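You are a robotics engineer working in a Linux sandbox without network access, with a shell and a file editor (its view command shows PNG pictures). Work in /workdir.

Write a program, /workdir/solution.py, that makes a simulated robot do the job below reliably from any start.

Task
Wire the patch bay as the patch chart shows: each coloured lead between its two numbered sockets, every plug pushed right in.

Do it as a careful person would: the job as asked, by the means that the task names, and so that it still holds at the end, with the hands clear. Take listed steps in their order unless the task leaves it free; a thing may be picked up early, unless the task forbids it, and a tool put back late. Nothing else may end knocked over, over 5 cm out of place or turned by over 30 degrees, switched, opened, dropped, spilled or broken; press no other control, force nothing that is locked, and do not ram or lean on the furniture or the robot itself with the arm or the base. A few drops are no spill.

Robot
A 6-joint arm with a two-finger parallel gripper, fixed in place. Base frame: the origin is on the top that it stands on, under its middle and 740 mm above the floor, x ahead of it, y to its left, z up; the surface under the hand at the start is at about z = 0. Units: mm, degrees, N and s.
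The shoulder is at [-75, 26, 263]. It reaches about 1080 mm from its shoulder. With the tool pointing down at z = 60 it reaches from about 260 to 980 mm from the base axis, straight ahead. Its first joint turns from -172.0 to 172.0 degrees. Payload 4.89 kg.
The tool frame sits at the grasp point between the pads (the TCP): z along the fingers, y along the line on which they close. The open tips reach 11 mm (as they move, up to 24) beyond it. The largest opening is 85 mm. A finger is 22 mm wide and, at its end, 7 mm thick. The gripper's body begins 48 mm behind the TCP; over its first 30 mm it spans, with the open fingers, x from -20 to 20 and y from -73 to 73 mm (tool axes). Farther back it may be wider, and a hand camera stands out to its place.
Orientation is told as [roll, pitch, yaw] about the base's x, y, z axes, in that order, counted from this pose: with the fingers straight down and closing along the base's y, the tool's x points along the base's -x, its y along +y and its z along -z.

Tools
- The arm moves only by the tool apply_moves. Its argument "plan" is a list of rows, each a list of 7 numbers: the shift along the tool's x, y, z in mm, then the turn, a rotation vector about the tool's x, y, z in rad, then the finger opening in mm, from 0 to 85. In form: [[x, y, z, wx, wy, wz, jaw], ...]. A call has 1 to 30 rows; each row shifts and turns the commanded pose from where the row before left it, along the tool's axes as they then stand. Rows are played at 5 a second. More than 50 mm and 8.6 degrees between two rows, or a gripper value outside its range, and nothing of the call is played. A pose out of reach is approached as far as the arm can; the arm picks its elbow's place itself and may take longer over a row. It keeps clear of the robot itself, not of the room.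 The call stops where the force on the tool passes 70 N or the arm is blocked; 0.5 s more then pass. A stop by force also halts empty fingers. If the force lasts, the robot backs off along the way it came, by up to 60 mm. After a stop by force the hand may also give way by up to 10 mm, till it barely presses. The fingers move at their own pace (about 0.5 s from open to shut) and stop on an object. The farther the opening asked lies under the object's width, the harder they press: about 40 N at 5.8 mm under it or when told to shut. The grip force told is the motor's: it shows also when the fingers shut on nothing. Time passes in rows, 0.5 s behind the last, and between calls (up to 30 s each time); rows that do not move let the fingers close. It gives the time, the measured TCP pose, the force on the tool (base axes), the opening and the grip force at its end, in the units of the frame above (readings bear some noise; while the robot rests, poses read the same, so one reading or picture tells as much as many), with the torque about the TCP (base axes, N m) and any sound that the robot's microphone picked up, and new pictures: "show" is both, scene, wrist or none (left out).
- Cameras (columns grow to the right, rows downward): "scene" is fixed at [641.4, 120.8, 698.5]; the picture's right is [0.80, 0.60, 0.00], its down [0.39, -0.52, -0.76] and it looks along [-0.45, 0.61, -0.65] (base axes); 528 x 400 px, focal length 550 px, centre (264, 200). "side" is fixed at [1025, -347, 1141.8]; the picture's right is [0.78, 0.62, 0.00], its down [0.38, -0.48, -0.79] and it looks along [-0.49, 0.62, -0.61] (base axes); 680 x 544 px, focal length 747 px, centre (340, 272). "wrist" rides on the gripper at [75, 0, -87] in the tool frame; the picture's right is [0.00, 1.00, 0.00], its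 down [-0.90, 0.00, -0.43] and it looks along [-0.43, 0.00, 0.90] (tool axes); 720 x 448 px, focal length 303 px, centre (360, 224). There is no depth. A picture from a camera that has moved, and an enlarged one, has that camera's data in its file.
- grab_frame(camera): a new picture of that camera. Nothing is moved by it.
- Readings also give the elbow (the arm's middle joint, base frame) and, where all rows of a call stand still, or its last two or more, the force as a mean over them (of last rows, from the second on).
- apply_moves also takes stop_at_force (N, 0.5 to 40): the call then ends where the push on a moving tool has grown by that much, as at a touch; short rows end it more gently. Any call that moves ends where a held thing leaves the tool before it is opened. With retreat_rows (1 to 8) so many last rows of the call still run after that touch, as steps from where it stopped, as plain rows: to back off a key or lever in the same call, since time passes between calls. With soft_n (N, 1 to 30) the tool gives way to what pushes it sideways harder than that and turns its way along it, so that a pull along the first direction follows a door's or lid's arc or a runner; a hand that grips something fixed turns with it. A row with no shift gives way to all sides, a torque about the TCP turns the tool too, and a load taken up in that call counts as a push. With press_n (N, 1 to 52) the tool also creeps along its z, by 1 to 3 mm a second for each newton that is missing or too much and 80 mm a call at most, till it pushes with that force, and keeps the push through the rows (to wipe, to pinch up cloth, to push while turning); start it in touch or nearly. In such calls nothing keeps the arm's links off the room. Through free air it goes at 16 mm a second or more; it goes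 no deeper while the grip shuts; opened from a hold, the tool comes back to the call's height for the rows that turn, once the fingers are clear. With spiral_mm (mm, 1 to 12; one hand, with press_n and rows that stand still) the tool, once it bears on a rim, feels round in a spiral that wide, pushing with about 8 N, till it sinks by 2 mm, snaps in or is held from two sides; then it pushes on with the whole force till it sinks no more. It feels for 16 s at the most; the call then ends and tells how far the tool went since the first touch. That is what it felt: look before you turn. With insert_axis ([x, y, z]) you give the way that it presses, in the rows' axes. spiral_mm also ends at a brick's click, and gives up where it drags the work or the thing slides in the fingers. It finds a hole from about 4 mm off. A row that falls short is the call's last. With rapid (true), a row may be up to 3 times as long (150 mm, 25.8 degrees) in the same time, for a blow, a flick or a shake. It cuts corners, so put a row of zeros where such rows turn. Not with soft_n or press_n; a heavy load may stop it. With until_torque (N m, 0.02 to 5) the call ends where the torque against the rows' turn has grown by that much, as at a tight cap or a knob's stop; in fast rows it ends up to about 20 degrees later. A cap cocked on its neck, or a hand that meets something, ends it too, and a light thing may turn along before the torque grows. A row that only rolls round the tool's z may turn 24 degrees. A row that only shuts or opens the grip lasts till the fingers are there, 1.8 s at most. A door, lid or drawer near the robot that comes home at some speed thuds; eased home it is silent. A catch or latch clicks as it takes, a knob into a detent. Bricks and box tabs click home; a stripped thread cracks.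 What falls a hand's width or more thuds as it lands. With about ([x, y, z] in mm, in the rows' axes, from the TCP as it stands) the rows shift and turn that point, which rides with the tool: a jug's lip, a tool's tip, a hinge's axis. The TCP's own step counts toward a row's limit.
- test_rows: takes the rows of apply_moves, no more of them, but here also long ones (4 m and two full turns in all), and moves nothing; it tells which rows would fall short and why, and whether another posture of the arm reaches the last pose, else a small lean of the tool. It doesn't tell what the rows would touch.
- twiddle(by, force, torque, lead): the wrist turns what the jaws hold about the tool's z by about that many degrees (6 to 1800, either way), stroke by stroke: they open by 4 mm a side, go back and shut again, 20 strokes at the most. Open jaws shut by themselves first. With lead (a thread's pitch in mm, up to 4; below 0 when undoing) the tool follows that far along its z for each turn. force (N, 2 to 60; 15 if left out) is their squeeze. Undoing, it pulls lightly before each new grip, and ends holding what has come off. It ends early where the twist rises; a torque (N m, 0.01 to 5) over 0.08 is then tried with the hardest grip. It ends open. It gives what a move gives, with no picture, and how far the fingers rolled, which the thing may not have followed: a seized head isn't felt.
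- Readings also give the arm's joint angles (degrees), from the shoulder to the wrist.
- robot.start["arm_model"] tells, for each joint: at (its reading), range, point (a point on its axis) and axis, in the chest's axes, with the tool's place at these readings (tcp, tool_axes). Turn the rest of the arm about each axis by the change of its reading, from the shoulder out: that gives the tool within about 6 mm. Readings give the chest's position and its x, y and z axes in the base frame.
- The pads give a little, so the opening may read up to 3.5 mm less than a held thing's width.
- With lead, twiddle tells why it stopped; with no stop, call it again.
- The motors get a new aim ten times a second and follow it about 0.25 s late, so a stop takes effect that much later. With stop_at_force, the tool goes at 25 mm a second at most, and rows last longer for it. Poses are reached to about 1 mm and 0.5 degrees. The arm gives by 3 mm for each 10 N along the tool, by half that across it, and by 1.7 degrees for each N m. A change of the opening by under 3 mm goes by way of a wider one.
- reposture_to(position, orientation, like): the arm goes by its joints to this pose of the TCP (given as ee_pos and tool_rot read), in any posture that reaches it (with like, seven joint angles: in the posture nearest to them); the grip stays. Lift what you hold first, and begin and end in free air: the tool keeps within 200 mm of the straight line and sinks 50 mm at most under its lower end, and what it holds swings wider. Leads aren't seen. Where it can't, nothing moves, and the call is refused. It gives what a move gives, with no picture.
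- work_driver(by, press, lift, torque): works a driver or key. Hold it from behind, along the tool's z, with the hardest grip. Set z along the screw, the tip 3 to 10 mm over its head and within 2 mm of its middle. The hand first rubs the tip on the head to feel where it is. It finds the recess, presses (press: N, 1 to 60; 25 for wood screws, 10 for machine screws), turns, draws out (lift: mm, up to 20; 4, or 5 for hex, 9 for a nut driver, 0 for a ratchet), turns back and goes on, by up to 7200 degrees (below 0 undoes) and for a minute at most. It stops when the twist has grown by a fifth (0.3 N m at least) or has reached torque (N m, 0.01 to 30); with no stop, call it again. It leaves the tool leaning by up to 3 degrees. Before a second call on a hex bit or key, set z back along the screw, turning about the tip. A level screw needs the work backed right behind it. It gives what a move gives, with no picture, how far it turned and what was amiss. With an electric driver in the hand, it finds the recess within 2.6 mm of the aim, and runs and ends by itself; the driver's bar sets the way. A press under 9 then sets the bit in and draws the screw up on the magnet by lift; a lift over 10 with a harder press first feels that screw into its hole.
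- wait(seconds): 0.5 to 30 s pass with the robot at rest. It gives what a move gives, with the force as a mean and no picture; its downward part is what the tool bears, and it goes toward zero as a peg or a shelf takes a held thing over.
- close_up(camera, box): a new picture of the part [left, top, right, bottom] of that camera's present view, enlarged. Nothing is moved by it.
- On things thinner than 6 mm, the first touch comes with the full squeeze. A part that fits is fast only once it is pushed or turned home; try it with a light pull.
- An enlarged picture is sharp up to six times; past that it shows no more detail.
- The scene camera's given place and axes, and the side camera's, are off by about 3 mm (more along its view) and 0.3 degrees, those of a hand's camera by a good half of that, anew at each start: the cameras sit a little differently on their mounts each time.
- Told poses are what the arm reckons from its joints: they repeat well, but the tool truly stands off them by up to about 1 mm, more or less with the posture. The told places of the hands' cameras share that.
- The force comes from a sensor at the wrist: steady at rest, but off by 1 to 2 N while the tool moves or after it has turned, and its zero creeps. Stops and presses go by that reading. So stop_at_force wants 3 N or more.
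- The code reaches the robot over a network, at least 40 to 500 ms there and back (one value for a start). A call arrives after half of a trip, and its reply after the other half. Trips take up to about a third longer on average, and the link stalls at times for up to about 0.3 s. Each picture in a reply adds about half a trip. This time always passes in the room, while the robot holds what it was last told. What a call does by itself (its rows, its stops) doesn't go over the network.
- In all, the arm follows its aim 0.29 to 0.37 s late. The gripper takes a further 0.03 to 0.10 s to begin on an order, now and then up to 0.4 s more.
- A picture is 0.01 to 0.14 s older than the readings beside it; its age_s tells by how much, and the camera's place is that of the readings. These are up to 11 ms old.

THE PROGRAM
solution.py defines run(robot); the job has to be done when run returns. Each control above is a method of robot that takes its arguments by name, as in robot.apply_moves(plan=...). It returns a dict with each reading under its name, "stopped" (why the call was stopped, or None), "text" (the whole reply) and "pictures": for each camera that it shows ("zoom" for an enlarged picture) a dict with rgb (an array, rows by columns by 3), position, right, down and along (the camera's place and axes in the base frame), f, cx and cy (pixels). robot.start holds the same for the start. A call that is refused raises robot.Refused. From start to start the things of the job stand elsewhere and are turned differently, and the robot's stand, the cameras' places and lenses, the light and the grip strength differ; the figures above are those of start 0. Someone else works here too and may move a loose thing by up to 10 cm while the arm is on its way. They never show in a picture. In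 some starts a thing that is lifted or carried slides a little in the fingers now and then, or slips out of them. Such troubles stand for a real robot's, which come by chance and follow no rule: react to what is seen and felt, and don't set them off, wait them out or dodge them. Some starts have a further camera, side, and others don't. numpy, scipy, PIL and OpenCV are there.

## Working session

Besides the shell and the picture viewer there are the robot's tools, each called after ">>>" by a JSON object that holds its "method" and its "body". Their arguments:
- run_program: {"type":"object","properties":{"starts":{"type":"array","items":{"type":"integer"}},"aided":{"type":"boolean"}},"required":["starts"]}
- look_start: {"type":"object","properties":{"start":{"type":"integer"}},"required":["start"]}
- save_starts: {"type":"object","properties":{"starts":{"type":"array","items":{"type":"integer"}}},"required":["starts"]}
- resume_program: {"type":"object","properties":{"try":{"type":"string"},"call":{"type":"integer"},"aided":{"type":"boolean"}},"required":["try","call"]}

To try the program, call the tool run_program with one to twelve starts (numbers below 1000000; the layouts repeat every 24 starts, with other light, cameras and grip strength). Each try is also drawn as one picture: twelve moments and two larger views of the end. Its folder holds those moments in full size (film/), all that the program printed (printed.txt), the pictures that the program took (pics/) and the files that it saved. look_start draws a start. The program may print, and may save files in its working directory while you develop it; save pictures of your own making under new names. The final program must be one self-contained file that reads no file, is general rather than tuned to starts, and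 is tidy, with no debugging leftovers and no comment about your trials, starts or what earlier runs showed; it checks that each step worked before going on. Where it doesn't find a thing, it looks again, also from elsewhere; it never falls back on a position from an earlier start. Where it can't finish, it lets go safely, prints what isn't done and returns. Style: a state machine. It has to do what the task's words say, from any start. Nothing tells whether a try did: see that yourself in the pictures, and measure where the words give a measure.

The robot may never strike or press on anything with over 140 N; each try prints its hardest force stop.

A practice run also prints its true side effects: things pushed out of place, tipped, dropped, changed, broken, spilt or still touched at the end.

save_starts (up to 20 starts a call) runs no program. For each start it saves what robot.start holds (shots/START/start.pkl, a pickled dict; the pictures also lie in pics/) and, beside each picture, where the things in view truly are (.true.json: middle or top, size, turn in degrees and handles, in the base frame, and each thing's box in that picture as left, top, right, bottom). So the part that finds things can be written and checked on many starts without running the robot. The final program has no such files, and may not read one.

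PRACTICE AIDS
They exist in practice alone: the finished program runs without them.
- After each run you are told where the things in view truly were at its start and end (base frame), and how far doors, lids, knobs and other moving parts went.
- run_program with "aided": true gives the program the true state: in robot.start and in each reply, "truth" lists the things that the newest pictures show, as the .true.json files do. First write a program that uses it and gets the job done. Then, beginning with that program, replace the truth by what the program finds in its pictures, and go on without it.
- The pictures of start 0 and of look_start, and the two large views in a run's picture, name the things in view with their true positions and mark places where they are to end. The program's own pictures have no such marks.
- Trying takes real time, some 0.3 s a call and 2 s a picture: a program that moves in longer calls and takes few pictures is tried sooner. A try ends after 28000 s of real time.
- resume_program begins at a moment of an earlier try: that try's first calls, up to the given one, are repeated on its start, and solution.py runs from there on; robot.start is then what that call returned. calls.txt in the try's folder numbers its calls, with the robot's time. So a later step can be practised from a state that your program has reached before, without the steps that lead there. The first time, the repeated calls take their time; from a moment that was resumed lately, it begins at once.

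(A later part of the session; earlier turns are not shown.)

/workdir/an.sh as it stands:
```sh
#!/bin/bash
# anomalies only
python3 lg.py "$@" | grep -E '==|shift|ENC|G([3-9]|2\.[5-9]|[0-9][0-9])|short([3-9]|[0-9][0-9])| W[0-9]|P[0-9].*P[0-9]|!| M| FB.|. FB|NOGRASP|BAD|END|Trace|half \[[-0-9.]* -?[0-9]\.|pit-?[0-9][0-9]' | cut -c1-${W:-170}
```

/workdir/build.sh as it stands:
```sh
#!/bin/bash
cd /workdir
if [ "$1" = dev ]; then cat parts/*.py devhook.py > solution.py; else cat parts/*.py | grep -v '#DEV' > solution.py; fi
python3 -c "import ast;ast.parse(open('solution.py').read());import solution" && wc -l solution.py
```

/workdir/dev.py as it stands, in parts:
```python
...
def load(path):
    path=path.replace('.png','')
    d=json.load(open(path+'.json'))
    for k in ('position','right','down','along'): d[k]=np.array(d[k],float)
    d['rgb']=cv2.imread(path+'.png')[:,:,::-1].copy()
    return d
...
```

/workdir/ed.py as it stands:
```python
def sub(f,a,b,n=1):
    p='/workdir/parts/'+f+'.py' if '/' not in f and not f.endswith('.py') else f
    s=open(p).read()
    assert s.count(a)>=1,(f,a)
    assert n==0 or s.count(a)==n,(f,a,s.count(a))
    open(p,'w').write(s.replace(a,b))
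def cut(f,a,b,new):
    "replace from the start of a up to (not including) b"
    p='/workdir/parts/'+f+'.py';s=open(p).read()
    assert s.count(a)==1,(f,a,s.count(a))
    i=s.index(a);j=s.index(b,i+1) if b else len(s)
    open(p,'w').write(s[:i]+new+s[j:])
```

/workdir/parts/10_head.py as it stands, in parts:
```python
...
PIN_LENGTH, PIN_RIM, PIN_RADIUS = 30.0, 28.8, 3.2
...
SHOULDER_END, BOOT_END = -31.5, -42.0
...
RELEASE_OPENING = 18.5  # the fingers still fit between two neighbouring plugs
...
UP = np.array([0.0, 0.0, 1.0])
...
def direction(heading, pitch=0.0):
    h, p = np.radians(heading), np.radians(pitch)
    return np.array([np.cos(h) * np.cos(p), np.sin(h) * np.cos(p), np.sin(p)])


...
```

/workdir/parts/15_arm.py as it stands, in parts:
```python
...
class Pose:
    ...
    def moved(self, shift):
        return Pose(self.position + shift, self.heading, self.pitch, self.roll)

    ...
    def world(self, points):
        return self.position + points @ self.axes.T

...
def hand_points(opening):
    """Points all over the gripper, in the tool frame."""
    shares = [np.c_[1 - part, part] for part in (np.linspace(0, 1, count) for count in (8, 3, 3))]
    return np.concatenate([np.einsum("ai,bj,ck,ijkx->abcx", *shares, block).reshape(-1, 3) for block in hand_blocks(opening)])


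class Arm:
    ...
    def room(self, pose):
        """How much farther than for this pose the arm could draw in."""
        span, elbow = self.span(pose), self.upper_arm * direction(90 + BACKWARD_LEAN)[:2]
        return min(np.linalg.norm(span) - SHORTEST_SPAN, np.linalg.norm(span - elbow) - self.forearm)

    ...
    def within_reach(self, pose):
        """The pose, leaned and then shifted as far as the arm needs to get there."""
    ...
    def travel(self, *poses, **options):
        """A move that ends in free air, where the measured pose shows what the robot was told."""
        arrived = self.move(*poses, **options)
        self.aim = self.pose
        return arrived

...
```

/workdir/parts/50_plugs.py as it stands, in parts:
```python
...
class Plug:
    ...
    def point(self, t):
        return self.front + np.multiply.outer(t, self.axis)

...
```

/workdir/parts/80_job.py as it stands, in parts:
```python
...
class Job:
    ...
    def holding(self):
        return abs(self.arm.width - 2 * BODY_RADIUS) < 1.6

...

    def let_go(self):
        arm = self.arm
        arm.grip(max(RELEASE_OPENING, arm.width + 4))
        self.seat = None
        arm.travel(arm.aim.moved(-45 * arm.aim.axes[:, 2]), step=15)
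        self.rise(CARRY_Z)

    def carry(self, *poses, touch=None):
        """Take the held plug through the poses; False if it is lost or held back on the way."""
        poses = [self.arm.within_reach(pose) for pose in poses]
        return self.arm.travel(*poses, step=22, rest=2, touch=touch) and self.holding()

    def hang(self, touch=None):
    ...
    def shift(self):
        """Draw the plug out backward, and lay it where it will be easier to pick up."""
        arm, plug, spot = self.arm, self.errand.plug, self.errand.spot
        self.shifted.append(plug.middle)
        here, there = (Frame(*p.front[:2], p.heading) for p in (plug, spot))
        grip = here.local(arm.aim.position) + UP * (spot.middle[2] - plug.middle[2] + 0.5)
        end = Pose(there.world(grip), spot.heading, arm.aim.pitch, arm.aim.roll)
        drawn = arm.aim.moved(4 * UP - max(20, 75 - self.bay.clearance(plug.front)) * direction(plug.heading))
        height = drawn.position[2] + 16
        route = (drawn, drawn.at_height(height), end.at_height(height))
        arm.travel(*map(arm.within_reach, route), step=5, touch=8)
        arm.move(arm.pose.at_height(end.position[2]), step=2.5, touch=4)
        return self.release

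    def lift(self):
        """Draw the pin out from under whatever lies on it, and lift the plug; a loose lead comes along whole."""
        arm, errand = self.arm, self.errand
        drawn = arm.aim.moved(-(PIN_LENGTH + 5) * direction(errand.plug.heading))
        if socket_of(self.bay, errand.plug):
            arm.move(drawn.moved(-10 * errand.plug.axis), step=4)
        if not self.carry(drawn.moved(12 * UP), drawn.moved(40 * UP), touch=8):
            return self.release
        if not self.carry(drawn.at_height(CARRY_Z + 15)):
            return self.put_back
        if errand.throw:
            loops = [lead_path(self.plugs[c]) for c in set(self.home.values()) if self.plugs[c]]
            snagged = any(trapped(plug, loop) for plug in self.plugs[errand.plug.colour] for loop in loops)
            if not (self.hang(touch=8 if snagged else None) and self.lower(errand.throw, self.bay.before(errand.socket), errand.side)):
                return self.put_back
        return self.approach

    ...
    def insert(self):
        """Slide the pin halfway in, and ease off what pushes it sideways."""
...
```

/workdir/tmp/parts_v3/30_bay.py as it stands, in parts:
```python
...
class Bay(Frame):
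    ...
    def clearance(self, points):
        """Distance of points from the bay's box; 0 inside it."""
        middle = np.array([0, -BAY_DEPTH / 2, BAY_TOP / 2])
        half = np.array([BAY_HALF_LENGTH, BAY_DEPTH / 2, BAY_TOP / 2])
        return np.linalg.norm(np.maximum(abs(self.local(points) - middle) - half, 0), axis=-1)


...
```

```bash
cd /workdir && cp -r parts tmp/parts_v4 && cat > tmp/e1.py <<'EOF'
import sys; sys.path.insert(0,'/workdir')
from ed import *
sub('80_job','''    def let_go(self):''','''    def drawn_back(self, length):
        """The hand's pose with the gripped plug drawn back by that length, or as far as the bay leaves room."""
        plug, pose = self.errand.plug, self.arm.aim
        back, moving = -direction(plug.heading), np.r_[pose.world(hand_points(RELEASE_OPENING)), [plug.point(BOOT_END)]]
        free = itertools.takewhile(lambda way: self.bay.clearance(moving + way * back).min() > 2, np.arange(2.5, length + 1, 2.5))
        return pose.moved(max(free, default=0.0) * back)

    def let_go(self):''')
sub('80_job','''drawn = arm.aim.moved(4 * UP - max(20, 75 - self.bay.clearance(plug.front)) * direction(plug.heading))''',
 '''drawn = self.drawn_back(max(20, 75 - self.bay.clearance(plug.front))).moved(4 * UP)''')
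sub('80_job','''drawn = arm.aim.moved(-(PIN_LENGTH + 5) * direction(errand.plug.heading))''','''drawn = self.drawn_back(PIN_LENGTH + 5)''')
sub('80_job','''        poses = [self.arm.within_reach(pose) for pose in poses]
        return self.arm.travel(*poses, step=22, rest=2, touch=touch) and self.holding()
''','''        arrived = self.arm.travel(*map(self.arm.within_reach, poses), step=22, rest=2, touch=touch)
        if self.holding() and not arrived:
            self.failures.append(self.errand.plug.middle)
        return self.holding() and arrived
''')
EOF
python3 tmp/e1.py && ./build.sh dev
```

```text
1702 solution.py
```

>>> {"method": "run_program", "body": {"starts": [48,49,50,51,52,53,66,67,68,69,70,71]}}

```text
start 48: the program ran to its end; ended at 823 s after 485 calls; force stops 0; side effects: none; picture: runs/019_start48/film.png
truly, at the start (base frame, mm): green patch lead middle [158.0, 341.0, 3.0]; green patch plug middle [55.0, 383.0, 7.0], turned 57.0 degrees; green patch plug middle [78.0, 419.0, 7.0], turned 57.0 degrees; red patch lead middle [294.0, 481.0, 3.0]; red patch plug middle [183.0, 484.0, 7.0], turned 77.0 degrees; red patch plug middle [192.0, 525.0, 7.0], turned 77.0 degrees; white patch lead middle [255.0, 626.0, 3.0]; white patch plug middle [150.0, 590.0, 7.0], turned 98.0 degrees; white patch plug middle [144.0, 631.0, 7.0], turned 98.0 degrees; yellow patch lead middle [277.0, 701.0, 3.0]; yellow patch plug middle [168.0, 678.0, 7.0], turned 91.0 degrees; yellow patch plug middle [167.0, 720.0, 7.0], turned 91.0 degrees; orange patch lead middle [264.0, 762.0, 3.0]; orange patch plug middle [153.0, 761.0, 7.0], turned 80.0 degrees; orange patch plug middle [160.0, 803.0, 7.0], turned 80.0 degrees; blue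 patch lead middle [250.0, 893.0, 3.0]
truly, at the end (base frame, mm): green patch lead middle [159.0, 703.0, 19.0]; green patch plug middle [51.0, 676.0, 30.0], turned 90.0 degrees; green patch plug middle [51.0, 732.0, 30.0], turned 90.0 degrees; red patch lead middle [157.0, 564.0, 17.0]; red patch plug middle [51.0, 508.0, 30.0], turned 90.0 degrees; red patch plug middle [51.0, 620.0, 30.0], turned 90.0 degrees; white patch lead middle [158.0, 844.0, 16.0]; white patch plug middle [50.0, 816.0, 30.0], turned 90.0 degrees; white patch plug middle [50.0, 872.0, 30.0], turned 90.0 degrees; yellow patch lead middle [158.0, 606.0, 16.0]; yellow patch plug middle [51.0, 564.0, 30.0], turned 90.0 degrees; yellow patch plug middle [51.0, 648.0, 30.0], turned 90.0 degrees; orange patch lead middle [158.0, 733.0, 16.0]; orange patch plug middle [51.0, 704.0, 30.0], turned 90.0 degrees; orange patch plug middle [51.0, 760.0, 30.0], turned 91.0 degrees; blue patch lead middle [159.0, 563.0, 19.0]
All leads are plugged in as the chart shows.

start 49: the program ran to its end; ended at 812 s after 455 calls; force stops 0; side effects: none; picture: runs/019_start49/film.png
truly, at the start (base frame, mm): green patch lead middle [251.0, 445.0, 3.0]; green patch plug middle [148.0, 404.0, 7.0], turned 101.0 degrees; green patch plug middle [140.0, 446.0, 7.0], turned 101.0 degrees; red patch lead middle [300.0, 536.0, 3.0]; red patch plug middle [194.0, 502.0, 7.0], turned 97.0 degrees; red patch plug middle [189.0, 544.0, 7.0], turned 97.0 degrees; white patch lead middle [282.0, 640.0, 3.0]; white patch plug middle [172.0, 636.0, 7.0], turned 83.0 degrees; white patch plug middle [177.0, 678.0, 7.0], turned 79.0 degrees; yellow patch lead middle [259.0, 711.0, 3.0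]; yellow patch plug middle [148.0, 728.0, 7.0], turned 71.0 degrees; yellow patch plug middle [164.0, 767.0, 7.0], turned 70.0 degrees; orange patch lead middle [262.0, 781.0, 5.0]; orange patch plug middle [158.0, 820.0, 10.0], turned -106.0 degrees; orange patch plug middle [194.0, 855.0, 7.0], turned -147.0 degrees; blue patch lead middle [226.0, 934.0, 3.0]
truly, at the end (base frame, mm): green patch lead middle [168.0, 715.0, 21.0]; green patch plug middle [58.0, 694.0, 30.0], turned 87.0 degrees; green patch plug middle [61.0, 750.0, 30.0], turned 87.0 degrees; red patch lead middle [158.0, 577.0, 18.0]; red patch plug middle [49.0, 526.0, 30.0], turned 87.0 degrees; red patch plug middle [55.0, 638.0, 30.0], turned 88.0 degrees; white patch lead middle [175.0, 856.0, 16.0]; white patch plug middle [66.0, 834.0, 30.0], turned 87.0 degrees; white patch plug middle [69.0, 890.0, 30.0], turned 87.0 degrees; yellow patch lead middle [161.0, 617.0, 16.0]; yellow patch plug middle [52.0, 582.0, 30.0], turned 86.0 degrees; yellow patch plug middle [57.0, 666.0, 30.0], turned 87.0 degrees; orange patch lead middle [170.0, 744.0, 21.0]; orange patch plug middle [63.0, 778.0, 30.0], turned -93.0 degrees; orange patch plug middle [60.0, 722.0, 30.0], turned -93.0 degrees; blue patch lead middle [160.0, 574.0, 20.0]
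All leads are plugged in as the chart shows.

start 50: the program ran to its end; ended at 963 s after 579 calls; force stops 0; side effects: none; picture: runs/019_start50/film.png
truly, at the start (base frame, mm): green patch lead middle [258.0, -218.0, 3.0]; green patch plug middle [271.0, -107.0, 7.0], turned -17.0 degrees; green patch plug middle [311.0, -120.0, 7.0], turned -17.0 degrees; red patch lead middle [450.0, -203.0, 3.0]; red patch plug middle [388.0, -111.0, 7.0], turned 23.0 degrees; red patch plug middle [426.0, -95.0, 7.0], turned 23.0 degrees; white patch lead middle [567.0, -224.0, 3.0]; white patch plug middle [495.0, -140.0, 7.0], turned 29.0 degrees; white patch plug middle [531.0, -119.0, 7.0], turned 29.0 degrees; yellow patch lead middle [686.0, -238.0, 3.0]; yellow patch plug middle [620.0, -149.0, 7.0], turned 26.0 degrees; yellow patch plug middle [657.0, -131.0, 7.0], turned 26.0 degrees; orange patch lead middle [797.0, -189.0, 3.0]; orange patch plug middle [727.0, -103.0, 7.0], turned 28.0 degrees; orange patch plug middle [764.0, -83.0, 7.0], turned 28.0 degrees; blue patch lead middle [923.0, -142.0, 3.0]
truly, at the end (base frame, mm): green patch lead middle [610.0, -122.0, 17.0]; green patch plug middle [582.0, -14.0, 30.0], turned 0.0 degrees; green patch plug middle [638.0, -14.0, 30.0], turned 0.0 degrees; red patch lead middle [469.0, -119.0, 16.0]; red patch plug middle [414.0, -13.0, 30.0], turned 0.0 degrees; red patch plug middle [525.0, -14.0, 30.0], turned -1.0 degrees; white patch lead middle [749.0, -122.0, 16.0]; white patch plug middle [722.0, -15.0, 30.0], turned 0.0 degrees; white patch plug middle [778.0, -15.0, 30.0], turned 0.0 degrees; yellow patch lead middle [512.0, -114.0, 21.0]; yellow patch plug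 middle [553.0, -14.0, 30.0], turned 0.0 degrees; yellow patch plug middle [470.0, -14.0, 30.0], turned 0.0 degrees; orange patch lead middle [637.0, -123.0, 19.0]; orange patch plug middle [610.0, -14.0, 30.0], turned 0.0 degrees; orange patch plug middle [666.0, -15.0, 30.0], turned 0.0 degrees; blue patch lead middle [468.0, -122.0, 18.0]
All leads are plugged in as the chart shows.

start 51: the program ran to its end; ended at 833 s after 485 calls; force stops 0; side effects: none; picture: runs/019_start51/film.png
truly, at the start (base frame, mm): green patch lead middle [235.0, 438.0, 3.0]; green patch plug middle [124.0, 430.0, 7.0], turned 83.0 degrees; green patch plug middle [129.0, 472.0, 7.0], turned 83.0 degrees; red patch lead middle [234.0, 552.0, 3.0]; red patch plug middle [124.0, 535.0, 7.0], turned 88.0 degrees; red patch plug middle [125.0, 577.0, 7.0], turned 88.0 degrees; white patch lead middle [285.0, 656.0, 3.0]; white patch plug middle [176.0, 639.0, 7.0], turned 88.0 degrees; white patch plug middle [177.0, 681.0, 7.0], turned 88.0 degrees; yellow patch lead middle [271.0, 774.0, 5.0]; yellow patch plug middle [185.0, 708.0, 7.0], turned 116.0 degrees; yellow patch plug middle [160.0, 747.0, 7.0], turned 111.0 degrees; orange patch lead middle [238.0, 779.0, 5.0]; orange patch plug middle [128.0, 807.0, 7.0], turned 66.0 degrees; orange patch plug middle [152.0, 848.0, 7.0], turned 63.0 degrees; blue patch lead middle [280.0, 897.0, 3.0]
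truly, at the end (base frame, mm): green patch lead middle [161.0, 650.0, 18.0]; green patch plug middle [51.0, 634.0, 30.0], turned 84.0 degrees; green patch plug middle [57.0, 690.0, 30.0], turned 84.0 degrees; red patch lead middle [145.0, 512.0, 16.0]; red patch plug middle [35.0, 467.0, 30.0], turned 84.0 degrees; red patch plug middle [46.0, 579.0, 30.0], turned 85.0 degrees; white patch lead middle [175.0, 791.0, 16.0]; white patch plug middle [65.0, 773.0, 30.0], turned 84.0 degrees; white patch plug middle [71.0, 829.0, 30.0], turned 84.0 degrees; yellow patch lead middle [150.0, 552.0, 17.0]; yellow patch plug middle [40.0, 522.0, 30.0], turned 84.0 degrees; yellow patch plug middle [48.0, 606.0, 30.0], turned 84.0 degrees; orange patch lead middle [164.0, 680.0, 16.0]; orange patch plug middle [54.0, 662.0, 30.0], turned 84.0 degrees; orange patch plug middle [59.0, 718.0, 30.0], turned 85.0 degrees; blue patch lead middle [147.0, 511.0, 19.0]
All leads are plugged in as the chart shows.

start 52: the program ran to its end; ended at 784 s after 480 calls; force stops 0; side effects: none; picture: runs/019_start52/film.png
truly, at the start (base frame, mm): green patch lead middle [225.0, -184.0, 3.0]; green patch plug middle [270.0, -82.0, 7.0], turned -34.0 degrees; green patch plug middle [304.0, -106.0, 7.0], turned -34.0 degrees; red patch lead middle [465.0, -237.0, 3.0]; red patch plug middle [426.0, -135.0, 7.0], turned 11.0 degrees; red patch plug middle [464.0, -125.0, 7.0], turned 8.0 degrees; white patch lead middle [559.0, -256.0, 3.0]; white patch plug middle [529.0, -151.0, 7.0], turned 5.0 degrees; white patch plug middle [560.0, -144.0, 7.0], turned 8.0 degrees; yellow patch lead middle [643.0, -292.0, 4.0]; yellow patch plug middle [615.0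, -184.0, 7.0], turned 5.0 degrees; yellow patch plug middle [658.0, -182.0, 7.0], turned 2.0 degrees; orange patch lead middle [671.0, -196.0, 3.0]; orange patch plug middle [632.0, -92.0, 7.0], turned 10.0 degrees; orange patch plug middle [674.0, -85.0, 7.0], turned 10.0 degrees; blue patch lead middle [836.0, -250.0, 3.0]
truly, at the end (base frame, mm): green patch lead middle [610.0, -127.0, 18.0]; green patch plug middle [582.0, -19.0, 30.0], turned -1.0 degrees; green patch plug middle [638.0, -20.0, 30.0], turned -1.0 degrees; red patch lead middle [469.0, -123.0, 16.0]; red patch plug middle [414.0, -17.0, 30.0], turned -1.0 degrees; red patch plug middle [526.0, -18.0, 30.0], turned -1.0 degrees; white patch lead middle [748.0, -129.0, 16.0]; white patch plug middle [722.0, -21.0, 30.0], turned -1.0 degrees; white patch plug middle [778.0, -22.0, 30.0], turned -1.0 degrees; yellow patch lead middle [511.0, -125.0, 18.0]; yellow patch plug middle [470.0, -18.0, 30.0], turned -1.0 degrees; yellow patch plug middle [554.0, -19.0, 30.0], turned -1.0 degrees; orange patch lead middle [637.0, -127.0, 16.0]; orange patch plug middle [610.0, -20.0, 30.0], turned -1.0 degrees; orange patch plug middle [667.0, -20.0, 30.0], turned 0.0 degrees; blue patch lead middle [468.0, -126.0, 19.0]
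All leads are plugged in as the chart shows.

start 53: the program ran to its end; ended at 1552 s after 809 calls; force stops 0; side effects: none; picture: runs/019_start53/film.png
truly, at the start (base frame, mm): green patch lead middle [278.0, 446.0, 3.0]; green patch plug middle [171.0, 417.0, 7.0], turned 94.0 degrees; green patch plug middle [168.0, 459.0, 7.0], turned 94.0 degrees; red patch lead middle [238.0, 566.0, 3.0]; red patch plug middle [145.0, 506.0, 7.0], turned 112.0 degrees; red patch plug middle [129.0, 545.0, 7.0], turned 112.0 degrees; white patch lead middle [263.0, 644.0, 3.0]; white patch plug middle [163.0, 597.0, 7.0], turned 104.0 degrees; white patch plug middle [152.0, 638.0, 7.0], turned 104.0 degrees; yellow patch lead middle [294.0, 720.0, 3.0]; yellow patch plug middle [184.0, 708.0, 7.0], turned 85.0 degrees; yellow patch plug middle [187.0, 750.0, 7.0], turned 85.0 degrees; orange patch lead middle [114.0, 880.0, 3.0]; orange patch plug middle [8.0, 911.0, 7.0], turned 63.0 degrees; orange patch plug middle [27.0, 948.0, 7.0], turned 63.0 degrees; blue patch lead middle [315.0, 912.0, 3.0]
truly, at the end (base frame, mm): green patch lead middle [278.0, 445.0, 3.0]; green patch plug middle [171.0, 417.0, 7.0], turned 94.0 degrees; green patch plug middle [167.0, 459.0, 7.0], turned 92.0 degrees; red patch lead middle [169.0, 528.0, 16.0]; red patch plug middle [65.0, 470.0, 30.0], turned 91.0 degrees; red patch plug middle [63.0, 582.0, 30.0], turned 91.0 degrees; white patch lead middle [166.0, 808.0, 17.0]; white patch plug middle [59.0, 778.0, 30.0], turned 91.0 degrees; white patch plug middle [58.0, 834.0, 30.0], turned 91.0 degrees; yellow patch lead middle [170.0, 570.0, 18.0]; yellow patch plug middle [64.0, 525.0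, 30.0], turned 91.0 degrees; yellow patch plug middle [62.0, 610.0, 30.0], turned 91.0 degrees; orange patch lead middle [195.0, 680.0, 10.0]; orange patch plug middle [173.0, 539.0, 7.0], turned 153.0 degrees; orange patch plug middle [61.0, 722.0, 30.0], turned 91.0 degrees; blue patch lead middle [172.0, 527.0, 19.0]
Stopped: could not dev limit. Not plugged in: orange 8, green 7, green 9.

start 66: the program ran to its end; ended at 852 s after 519 calls; force stops 0; side effects: none; picture: runs/019_start66/film.png
truly, at the start (base frame, mm): green patch lead middle [174.0, 244.0, 3.0]; green patch plug middle [74.0, 294.0, 7.0], turned 53.0 degrees; green patch plug middle [100.0, 327.0, 7.0], turned 53.0 degrees; red patch lead middle [240.0, 456.0, 3.0]; red patch plug middle [132.0, 429.0, 7.0], turned 93.0 degrees; red patch plug middle [130.0, 471.0, 7.0], turned 93.0 degrees; white patch lead middle [258.0, 587.0, 3.0]; white patch plug middle [159.0, 537.0, 7.0], turned 106.0 degrees; white patch plug middle [147.0, 577.0, 7.0], turned 106.0 degrees; yellow patch lead middle [237.0, 649.0, 3.0]; yellow patch plug middle [128.0, 628.0, 7.0], turned 90.0 degrees; yellow patch plug middle [127.0, 670.0, 7.0], turned 91.0 degrees; orange patch lead middle [268.0, 738.0, 3.0]; orange patch plug middle [160.0, 714.0, 7.0], turned 92.0 degrees; orange patch plug middle [158.0, 756.0, 7.0], turned 92.0 degrees; blue patch lead middle [171.0, 888.0, 3.0]
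truly, at the end (base frame, mm): green patch lead middle [167.0, 610.0, 20.0]; green patch plug middle [61.0, 578.0, 30.0], turned 94.0 degrees; green patch plug middle [57.0, 634.0, 30.0], turned 93.0 degrees; red patch lead middle [174.0, 472.0, 17.0]; red patch plug middle [72.0, 411.0, 30.0], turned 94.0 degrees; red patch plug middle [65.0, 523.0, 30.0], turned 94.0 degrees; white patch lead middle [158.0, 753.0, 16.0]; white patch plug middle [53.0, 718.0, 30.0], turned 94.0 degrees; white patch plug middle [49.0, 774.0, 30.0], turned 94.0 degrees; yellow patch lead middle [172.0, 514.0, 17.0]; yellow patch plug middle [68.0, 467.0, 30.0], turned 94.0 degrees; yellow patch plug middle [62.0, 550.0, 30.0], turned 93.0 degrees; orange patch lead middle [164.0, 642.0, 17.0]; orange patch plug middle [59.0, 606.0, 30.0], turned 93.0 degrees; orange patch plug middle [55.0, 662.0, 30.0], turned 94.0 degrees; blue patch lead middle [176.0, 473.0, 19.0]
All leads are plugged in as the chart shows.

start 67: the program ran to its end; ended at 910 s after 528 calls; force stops 0; side effects: none; picture: runs/019_start67/film.png
truly, at the start (base frame, mm): green patch lead middle [235.0, 375.0, 3.0]; green patch plug middle [124.0, 384.0, 7.0], turned 74.0 degrees; green patch plug middle [136.0, 425.0, 7.0], turned 74.0 degrees; red patch lead middle [298.0, 550.0, 3.0]; red patch plug middle [194.0, 511.0, 7.0], turned 99.0 degrees; red patch plug middle [187.0, 553.0, 7.0], turned 99.0 degrees; white patch lead middle [250.0, 701.0, 3.0]; white patch plug middle [170.0, 624.0, 7.0], turned 123.0 degrees; white patch plug middle [147.0, 660.0, 7.0], turned 123.0 degrees; yellow patch lead middle [256.0, 773.0, 3.0]; yellow patch plug middle [150.0, 740.0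, 7.0], turned 96.0 degrees; yellow patch plug middle [145.0, 782.0, 7.0], turned 96.0 degrees; orange patch lead middle [245.0, 847.0, 3.0]; orange patch plug middle [135.0, 830.0, 7.0], turned 88.0 degrees; orange patch plug middle [137.0, 872.0, 7.0], turned 88.0 degrees; blue patch lead middle [219.0, 955.0, 3.0]
truly, at the end (base frame, mm): green patch lead middle [165.0, 723.0, 19.0]; green patch plug middle [56.0, 698.0, 30.0], turned 89.0 degrees; green patch plug middle [57.0, 754.0, 30.0], turned 89.0 degrees; red patch lead middle [160.0, 586.0, 16.0]; red patch plug middle [54.0, 530.0, 30.0], turned 89.0 degrees; red patch plug middle [56.0, 643.0, 30.0], turned 90.0 degrees; white patch lead middle [166.0, 865.0, 16.0]; white patch plug middle [58.0, 838.0, 30.0], turned 89.0 degrees; white patch plug middle [59.0, 894.0, 30.0], turned 89.0 degrees; yellow patch lead middle [162.0, 627.0, 17.0]; yellow patch plug middle [55.0, 586.0, 30.0], turned 89.0 degrees; yellow patch plug middle [56.0, 670.0, 30.0], turned 89.0 degrees; orange patch lead middle [165.0, 754.0, 16.0]; orange patch plug middle [57.0, 726.0, 30.0], turned 89.0 degrees; orange patch plug middle [57.0, 783.0, 30.0], turned 90.0 degrees; blue patch lead middle [163.0, 584.0, 20.0]
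All leads are plugged in as the chart shows.

start 68: the program ran to its end; ended at 865 s after 458 calls; force stops 0; side effects: none; picture: runs/019_start68/film.png
truly, at the start (base frame, mm): green patch lead middle [305.0, -289.0, 3.0]; green patch plug middle [318.0, -179.0, 7.0], turned -18.0 degrees; green patch plug middle [358.0, -191.0, 7.0], turned -17.0 degrees; red patch lead middle [391.0, -205.0, 3.0]; red patch plug middle [377.0, -95.0, 7.0], turned -3.0 degrees; red patch plug middle [419.0, -98.0, 7.0], turned -4.0 degrees; white patch lead middle [582.0, -247.0, 3.0]; white patch plug middle [537.0, -146.0, 7.0], turned 14.0 degrees; white patch plug middle [577.0, -136.0, 7.0], turned 14.0 degrees; yellow patch lead middle [642.0, -224.0, 3.0]; yellow patch plug middle [631.0, -113.0, 7.0], turned -5.0 degrees; yellow patch plug middle [673.0, -117.0, 7.0], turned -5.0 degrees; orange patch lead middle [731.0, -286.0, 3.0]; orange patch plug middle [725.0, -175.0, 7.0], turned -7.0 degrees; orange patch plug middle [766.0, -181.0, 7.0], turned -7.0 degrees; blue patch lead middle [837.0, -304.0, 3.0]
truly, at the end (base frame, mm): green patch lead middle [608.0, -138.0, 19.0]; green patch plug middle [576.0, -30.0, 30.0], turned 2.0 degrees; green patch plug middle [632.0, -29.0, 30.0], turned 2.0 degrees; red patch lead middle [469.0, -140.0, 18.0]; red patch plug middle [408.0, -37.0, 30.0], turned 2.0 degrees; red patch plug middle [521.0, -33.0, 30.0], turned 3.0 degrees; white patch lead middle [750.0, -132.0, 17.0]; white patch plug middle [716.0, -25.0, 30.0], turned 2.0 degrees; white patch plug middle [772.0, -23.0, 30.0], turned 2.0 degrees; yellow patch lead middle [510.0, -140.0, 16.0]; yellow patch plug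 middle [464.0, -35.0, 30.0], turned 2.0 degrees; yellow patch plug middle [548.0, -32.0, 30.0], turned 2.0 degrees; orange patch lead middle [635.0, -136.0, 17.0]; orange patch plug middle [604.0, -30.0, 30.0], turned 2.0 degrees; orange patch plug middle [660.0, -27.0, 30.0], turned 2.0 degrees; blue patch lead middle [467.0, -143.0, 20.0]
All leads are plugged in as the chart shows.

start 69: the program ran to its end; ended at 904 s after 537 calls; force stops 0; side effects: none; picture: runs/019_start69/film.png
truly, at the start (base frame, mm): green patch lead middle [193.0, 402.0, 3.0]; green patch plug middle [100.0, 348.0, 7.0], turned 117.0 degrees; green patch plug middle [81.0, 386.0, 7.0], turned 117.0 degrees; red patch lead middle [292.0, 437.0, 3.0]; red patch plug middle [182.0, 457.0, 7.0], turned 69.0 degrees; red patch plug middle [198.0, 496.0, 7.0], turned 69.0 degrees; white patch lead middle [245.0, 527.0, 3.0]; white patch plug middle [138.0, 559.0, 7.0], turned 62.0 degrees; white patch plug middle [158.0, 596.0, 7.0], turned 62.0 degrees; yellow patch lead middle [253.0, 636.0, 3.0]; yellow patch plug middle [148.0, 670.0, 7.0], turned 61.0 degrees; yellow patch plug middle [168.0, 707.0, 7.0], turned 61.0 degrees; orange patch lead middle [255.0, 757.0, 3.0]; orange patch plug middle [144.0, 761.0, 7.0], turned 77.0 degrees; orange patch plug middle [154.0, 802.0, 7.0], turned 77.0 degrees; blue patch lead middle [123.0, 890.0, 3.0]
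truly, at the end (base frame, mm): green patch lead middle [184.0, 656.0, 17.0]; green patch plug middle [78.0, 643.0, 30.0], turned 89.0 degrees; green patch plug middle [79.0, 699.0, 30.0], turned 89.0 degrees; red patch lead middle [182.0, 529.0, 20.0]; red patch plug middle [76.0, 475.0, 30.0], turned 89.0 degrees; red patch plug middle [77.0, 587.0, 30.0], turned 89.0 degrees; white patch lead middle [188.0, 809.0, 16.0]; white patch plug middle [80.0, 783.0, 30.0], turned 89.0 degrees; white patch plug middle [81.0, 839.0, 30.0], turned 89.0 degrees; yellow patch lead middle [184.0, 571.0, 16.0]; yellow patch plug middle [76.0, 531.0, 30.0], turned 89.0 degrees; yellow patch plug middle [78.0, 615.0, 30.0], turned 90.0 degrees; orange patch lead middle [186.0, 697.0, 16.0]; orange patch plug middle [79.0, 671.0, 30.0], turned 89.0 degrees; orange patch plug middle [79.0, 727.0, 30.0], turned 89.0 degrees; blue patch lead middle [184.0, 528.0, 17.0]
All leads are plugged in as the chart shows.

start 70: the program ran to its end; ended at 965 s after 481 calls; force stops 0; side effects: none; picture: runs/019_start70/film.png
truly, at the start (base frame, mm): green patch lead middle [218.0, 347.0, 3.0]; green patch plug middle [108.0, 362.0, 7.0], turned 71.0 degrees; green patch plug middle [121.0, 402.0, 7.0], turned 71.0 degrees; red patch lead middle [230.0, 499.0, 3.0]; red patch plug middle [122.0, 473.0, 7.0], turned 92.0 degrees; red patch plug middle [120.0, 515.0, 7.0], turned 92.0 degrees; white patch lead middle [278.0, 663.0, 3.0]; white patch plug middle [179.0, 613.0, 7.0], turned 106.0 degrees; white patch plug middle [167.0, 653.0, 7.0], turned 106.0 degrees; yellow patch lead middle [278.0, 790.0, 3.0]; yellow patch plug middle [183.0, 733.0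, 7.0], turned 110.0 degrees; yellow patch plug middle [168.0, 772.0, 7.0], turned 110.0 degrees; orange patch lead middle [287.0, 859.0, 3.0]; orange patch plug middle [177.0, 845.0, 7.0], turned 86.0 degrees; orange patch plug middle [180.0, 887.0, 7.0], turned 86.0 degrees; blue patch lead middle [244.0, 950.0, 3.0]
truly, at the end (base frame, mm): green patch lead middle [158.0, 726.0, 18.0]; green patch plug middle [53.0, 689.0, 30.0], turned 95.0 degrees; green patch plug middle [48.0, 745.0, 30.0], turned 95.0 degrees; red patch lead middle [168.0, 588.0, 17.0]; red patch plug middle [68.0, 522.0, 30.0], turned 95.0 degrees; red patch plug middle [58.0, 634.0, 30.0], turned 96.0 degrees; white patch lead middle [145.0, 866.0, 17.0]; white patch plug middle [40.0, 829.0, 30.0], turned 95.0 degrees; white patch plug middle [35.0, 884.0, 30.0], turned 95.0 degrees; yellow patch lead middle [165.0, 629.0, 17.0]; yellow patch plug middle [63.0, 577.0, 30.0], turned 94.0 degrees; yellow patch plug middle [55.0, 661.0, 30.0], turned 95.0 degrees; orange patch lead middle [155.0, 755.0, 16.0]; orange patch plug middle [50.0, 717.0, 30.0], turned 95.0 degrees; orange patch plug middle [45.0, 773.0, 30.0], turned 95.0 degrees; blue patch lead middle [170.0, 585.0, 19.0]
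All leads are plugged in as the chart shows.

start 71: the program ran to its end; ended at 841 s after 492 calls; force stops 0; side effects: none; picture: runs/019_start71/film.png
truly, at the start (base frame, mm): green patch lead middle [237.0, 419.0, 3.0]; green patch plug middle [130.0, 391.0, 7.0], turned 93.0 degrees; green patch plug middle [127.0, 433.0, 7.0], turned 93.0 degrees; red patch lead middle [334.0, 523.0, 3.0]; red patch plug middle [225.0, 501.0, 7.0], turned 90.0 degrees; red patch plug middle [225.0, 543.0, 7.0], turned 90.0 degrees; white patch lead middle [263.0, 604.0, 3.0]; white patch plug middle [156.0, 575.0, 7.0], turned 94.0 degrees; white patch plug middle [153.0, 617.0, 7.0], turned 94.0 degrees; yellow patch lead middle [256.0, 672.0, 3.0]; yellow patch plug middle [146.0, 656.0, 7.0], turned 87.0 degrees; yellow patch plug middle [148.0, 698.0, 7.0], turned 87.0 degrees; orange patch lead middle [298.0, 793.0, 3.0]; orange patch plug middle [191.0, 761.0, 7.0], turned 96.0 degrees; orange patch plug middle [187.0, 803.0, 7.0], turned 96.0 degrees; blue patch lead middle [269.0, 896.0, 3.0]
truly, at the end (base frame, mm): green patch lead middle [178.0, 665.0, 26.0]; green patch plug middle [73.0, 685.0, 30.0], turned 93.0 degrees; green patch plug middle [75.0, 629.0, 30.0], turned 92.0 degrees; red patch lead middle [184.0, 521.0, 16.0]; red patch plug middle [80.0, 461.0, 30.0], turned 92.0 degrees; red patch plug middle [77.0, 573.0, 30.0], turned 92.0 degrees; white patch lead middle [177.0, 801.0, 16.0]; white patch plug middle [70.0, 769.0, 30.0], turned 92.0 degrees; white patch plug middle [68.0, 825.0, 30.0], turned 92.0 degrees; yellow patch lead middle [184.0, 562.0, 17.0]; yellow patch plug middle [79.0, 517.0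, 30.0], turned 92.0 degrees; yellow patch plug middle [76.0, 601.0, 30.0], turned 92.0 degrees; orange patch lead middle [180.0, 688.0, 15.0]; orange patch plug middle [74.0, 657.0, 30.0], turned 91.0 degrees; orange patch plug middle [72.0, 713.0, 30.0], turned 92.0 degrees; blue patch lead middle [187.0, 519.0, 19.0]
All leads are plugged in as the chart shows.
```

```bash
cd /workdir; ./an.sh runs/019_start{48,49,50,51,52,66,67,68,69,70,71}; python3 lg.py runs/019_start53 | cut -c1-170
```

```text
== runs/019_start48
c63 w(226,51 h-24) 14 d009 G17.2
c69 w(226,51 h-24) shift(200,35 h-13) d010 G1.0 W6.1
c485 END t=1374 cpu=84
== runs/019_start49
c455 END t=1423 cpu=77
== runs/019_start50
c26 y(23,136 h26) shift(78,171 h26) d005
c227 w(201,30 h-12) 14 d027 snap M M
c268 y(58,170 h33 0.63) shift(78,170 h33 0.63) d032 G0.8 W7.2
c435 y(71,172 h36) 3 T4>(9,208 h-92) d050 G4.1
c441 y(80,159 h47 0.62) 3 T4>(9,208 h-92) d051 G5.2
c447 y(71,172 h36) 3 T4>(9,208 h-92) d052 G4.3 short2.39
c465 y(84,157 h45) shift(119,192 h45) d054 G0.7 W7.5
c486 y(114,158 h28) shift(114,193 h28) d056 G0.6 W7.2
c579 END t=1617 cpu=136
== runs/019_start51
c26 w(3,124 h4) shift(-17,124 h4) d005
c485 END t=1428 cpu=115
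== runs/019_start52
c351 o(154,183 h-75) 10 d041 G1.5 short3.89 snap
c385 g(-325,68 h-31 p-3) 7 T4>(121,208 h-92) d045 G0.7(-9,12) pit10
c480 END t=1361 cpu=81
== runs/019_start66
c26 w(-63,96 h12) shift(-28,131 h12) d005
c269 w(-17,119 h17) 14 T0>(108,35 h13) d032 G8.2
c275 w(-31,125 h8) 12 T0>(200,35 h-13) d033 G6.6
c281 w(-31,125 h8) shift(-31,160 h8) d034 G0.9 W7.6
c519 END t=1401 cpu=101
== runs/019_start67
c26 y(28,93 h6) shift(-27,93 h6) d005
c124 w(-89,115 h33 0.74) 12 T0>(200,35 h-13) d016 ! put back 14.5 None
c528 END t=1500 cpu=112
== runs/019_start68
c458 END t=1475 cpu=79
== runs/019_start69
c63 w(182,66 h-8) 14 d009 G0.7 short3.39 W11.6
c354 r(-198,109 h-7 0.60) 1 T4>(-47,208 h-92) d042 G9.9
c360 b(278,-59 h-34 0.75) 2 T4>(-19,208 h-92) d043 G0.4 pit-3 snap M
c438 r(-184,111 h0 0.61) 1 T4>(-47,208 h-92) d052 G7.7
c444 r(-198,109 h-9 0.58) shift(-233,109 h-9 0.58) d053 G0.9 W3.2
c537 END t=1470 cpu=111
== runs/019_start70
c26 o(131,138 h-9) shift(111,173 h-9) d005
c481 END t=1493 cpu=95
== runs/019_start71
c26 o(113,121 h4) shift(93,121 h4) d005
c414 g(-256,36 h9 0.54) 7 T4>(121,208 h-92) d048 G33.3(-9,0)
c492 END t=1441 cpu=101
== runs/019_start53
 FB
c26 w(-17,91 h12) 14 T0>(108,35 h13) d005 snap
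c63 w(82,53 h28) 12 d009 snap
c97 r(-149,81 h20) 1 T4>(-47,208 h-92) d013 snap
c134 r(-45,163 h-77) 5 d017 snap
c168 y(55,124 h-6) 3 T3>(24,165 h-77) d021 snap
c206 y(23,188 h-87) 6 d025 snap
c241 o(263,-48 h-28) 8 T4>(149,208 h-92) d029 NOGRASP
c247 b(253,148 h-11 p-3) 2 T3>(-4,165 h-77) d030 snap
c290 b(-6,180 h-84) 4 d035 snap
c325 o(299,-27 h-29) 10 T0>(-4,35 h13) d039 pit-3 snap
c363 o(-119,112 h62 0.71) 8 d043 G17.1 ENC
c371 o(-119,112 h62 0.71) shift(-4,35 h13) d044 G1.0 short37.55
c390 o(-119,112 h62 0.71) shift(-4,35 h13) d046 G1.2 short36.95
c409 o(-119,112 h62 0.73) shift(-4,35 h13) d048 G1.9 short31.95
c428 o(-119,112 h62 0.72) shift(-4,35 h13) d050 G3.0 short37.55
c447 o(-119,112 h62 0.72) shift(-4,35 h13) d052 G3.3 short41.35
c466 o(-119,112 h62 0.72) shift(-4,35 h13) d054 G4.5 short30.85
c485 o(-119,112 h62 0.71) shift(-4,35 h13) d056 G5.1 short37.15
c504 o(-119,112 h62 0.72) shift(-4,35 h13) d058 G5.3 short36.95
c523 o(-119,112 h62 0.71) shift(-4,35 h13) d060 G5.5 short34.18
c542 o(-119,112 h62 0.72) shift(-4,35 h13) d062 G6.3 short31.85
c561 o(-119,112 h62 0.72) shift(-4,35 h13) d064 G7.0 short37.55
c580 o(-119,112 h62 0.72) shift(-4,35 h13) d066 G7.2 short41.08
c599 o(-119,112 h62 0.71) shift(-4,35 h13) d068 G7.2 short36.45
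c618 o(-119,112 h61 0.72) shift(-4,35 h13) d070 G8.4 short31.95
c637 o(-119,112 h62 0.73) shift(-4,35 h13) d072 G9.0 short42.05
c656 o(-119,112 h62 0.72) shift(-4,35 h13) d074 G9.2 short41.38
c675 o(-119,112 h62 0.72) shift(-4,35 h13) d076 G9.2 short40.95
c694 o(-119,112 h62 0.71) shift(-4,35 h13) d078 G9.9 ENC short39.45
c713 o(-119,112 h62 0.73) shift(-4,35 h13) d080 G9.8 short32.05
c732 o(-119,112 h62 0.72) shift(-4,35 h13) d082 G10.1 short30.15
c752 o(-119,112 h62 0.72) shift(-4,35 h13) d084 G11.1 short35.18
c771 o(-119,112 h62 0.71) shift(-4,35 h13) d086 G11.3 short40.65
c790 o(-119,112 h62 p3 0.73) shift(-4,35 h13) d088 G11.3 short37.85
c809 END t=1789 cpu=181
```

View /workdir/runs/019_start53/film.png

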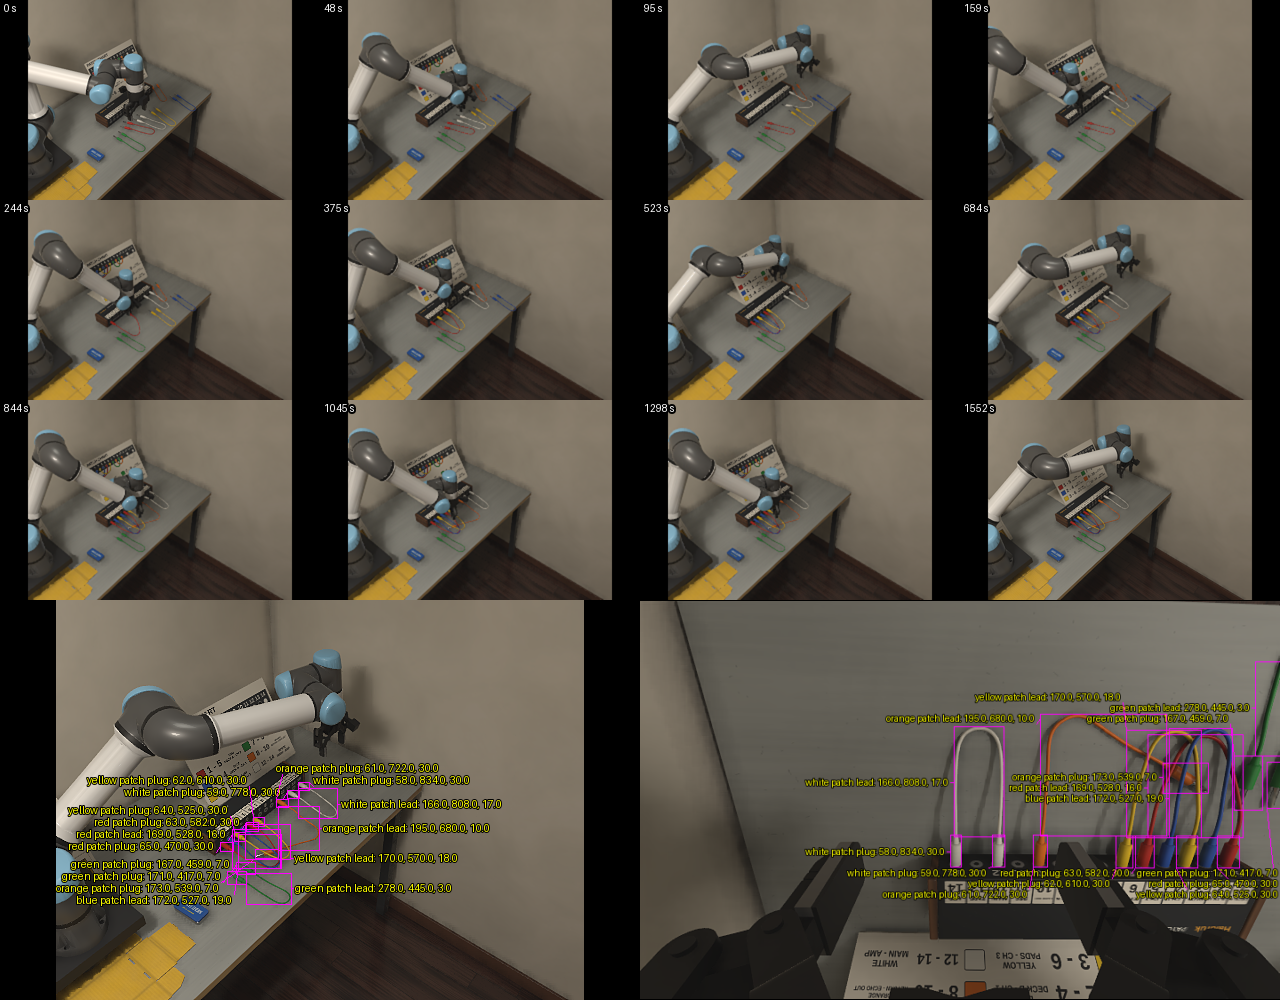

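```bash
cd /workdir && grep -n -A12 'call=371' runs/019_start53/log.txt | cut -c1-200 | head -30; sed -n '376,386p' runs/019_start53/calls.txt | cut -c1-260; python3 - <<'EOF'
import pickle,glob
f=sorted(glob.glob('/workdir/shots/*/start.pkl'))[0]
d=pickle.load(open(f,'rb'));m=d['arm_model'];print(m['range'],m['at'])
EOF
```

```text
307:PLAN_GRIP t=1137 cpu=85 call=371
308-  grasp 0.0 0 cost 17.15 open 19.0 [-21.    0.   17.5   0. ] 12093 ENC
309:CHOOSE t=1138 cpu=86 call=371
310-  plan o25.5 g0.6
311-  errand ('o(-119,112 h62 0.71)', None, 'shift(-4,35 h13)', None)
312:INSPECT t=1139 cpu=86 call=371
313-  saved d044_close
314-  plug o(-118,112 h62)
315-PLAN_GRIP t=1153 cpu=88 call=379
316-  grasp 0.0 0 cost 1.01 open 16.1 [-60.    0.   17.5   0. ] 10938 
317-TAKE t=1153 cpu=88 call=379
318-  down short 37.55 None [ 0.3 -0.2  0.7]
319-SURVEY t=1158 cpu=88 call=384
320-  track 1.0 [0. 0. 0.] 0.03
321-
322-  saved d045_survey
323-   r1:0.0 r5:0.0 o10:-0.0 o(-119,112 h62 0.71) y3:0.0 y6:-0.0 g(-237,105 h2) g(-196,102 h0) b2:0.0 b4:0.0 w14:-0.0 w12:-0.0 
324-CHOOSE t=1169 cpu=90 call=390
376 616.4 s grab_frame
377 621.8 s apply_moves
378 626.9 s apply_moves
379 626.9 s grab_frame
380 630.3 s apply_moves
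381 631.4 s apply_moves
382 633.9 s apply_moves
383 635.0 s apply_moves
384 636.4 s apply_moves
385 638.8 s apply_moves
386 638.9 s grab_frame
[[-170.0, 170.0], [-95.0, 112.0], [0.0, 0.0], [2.0, 164.0], [-66.0, 273.0], [-170.0, 170.0], [-175.0, 175.0]] [79.01, 15.34, 0.0, 87.45, 102.68, 90.0, 78.99]
```

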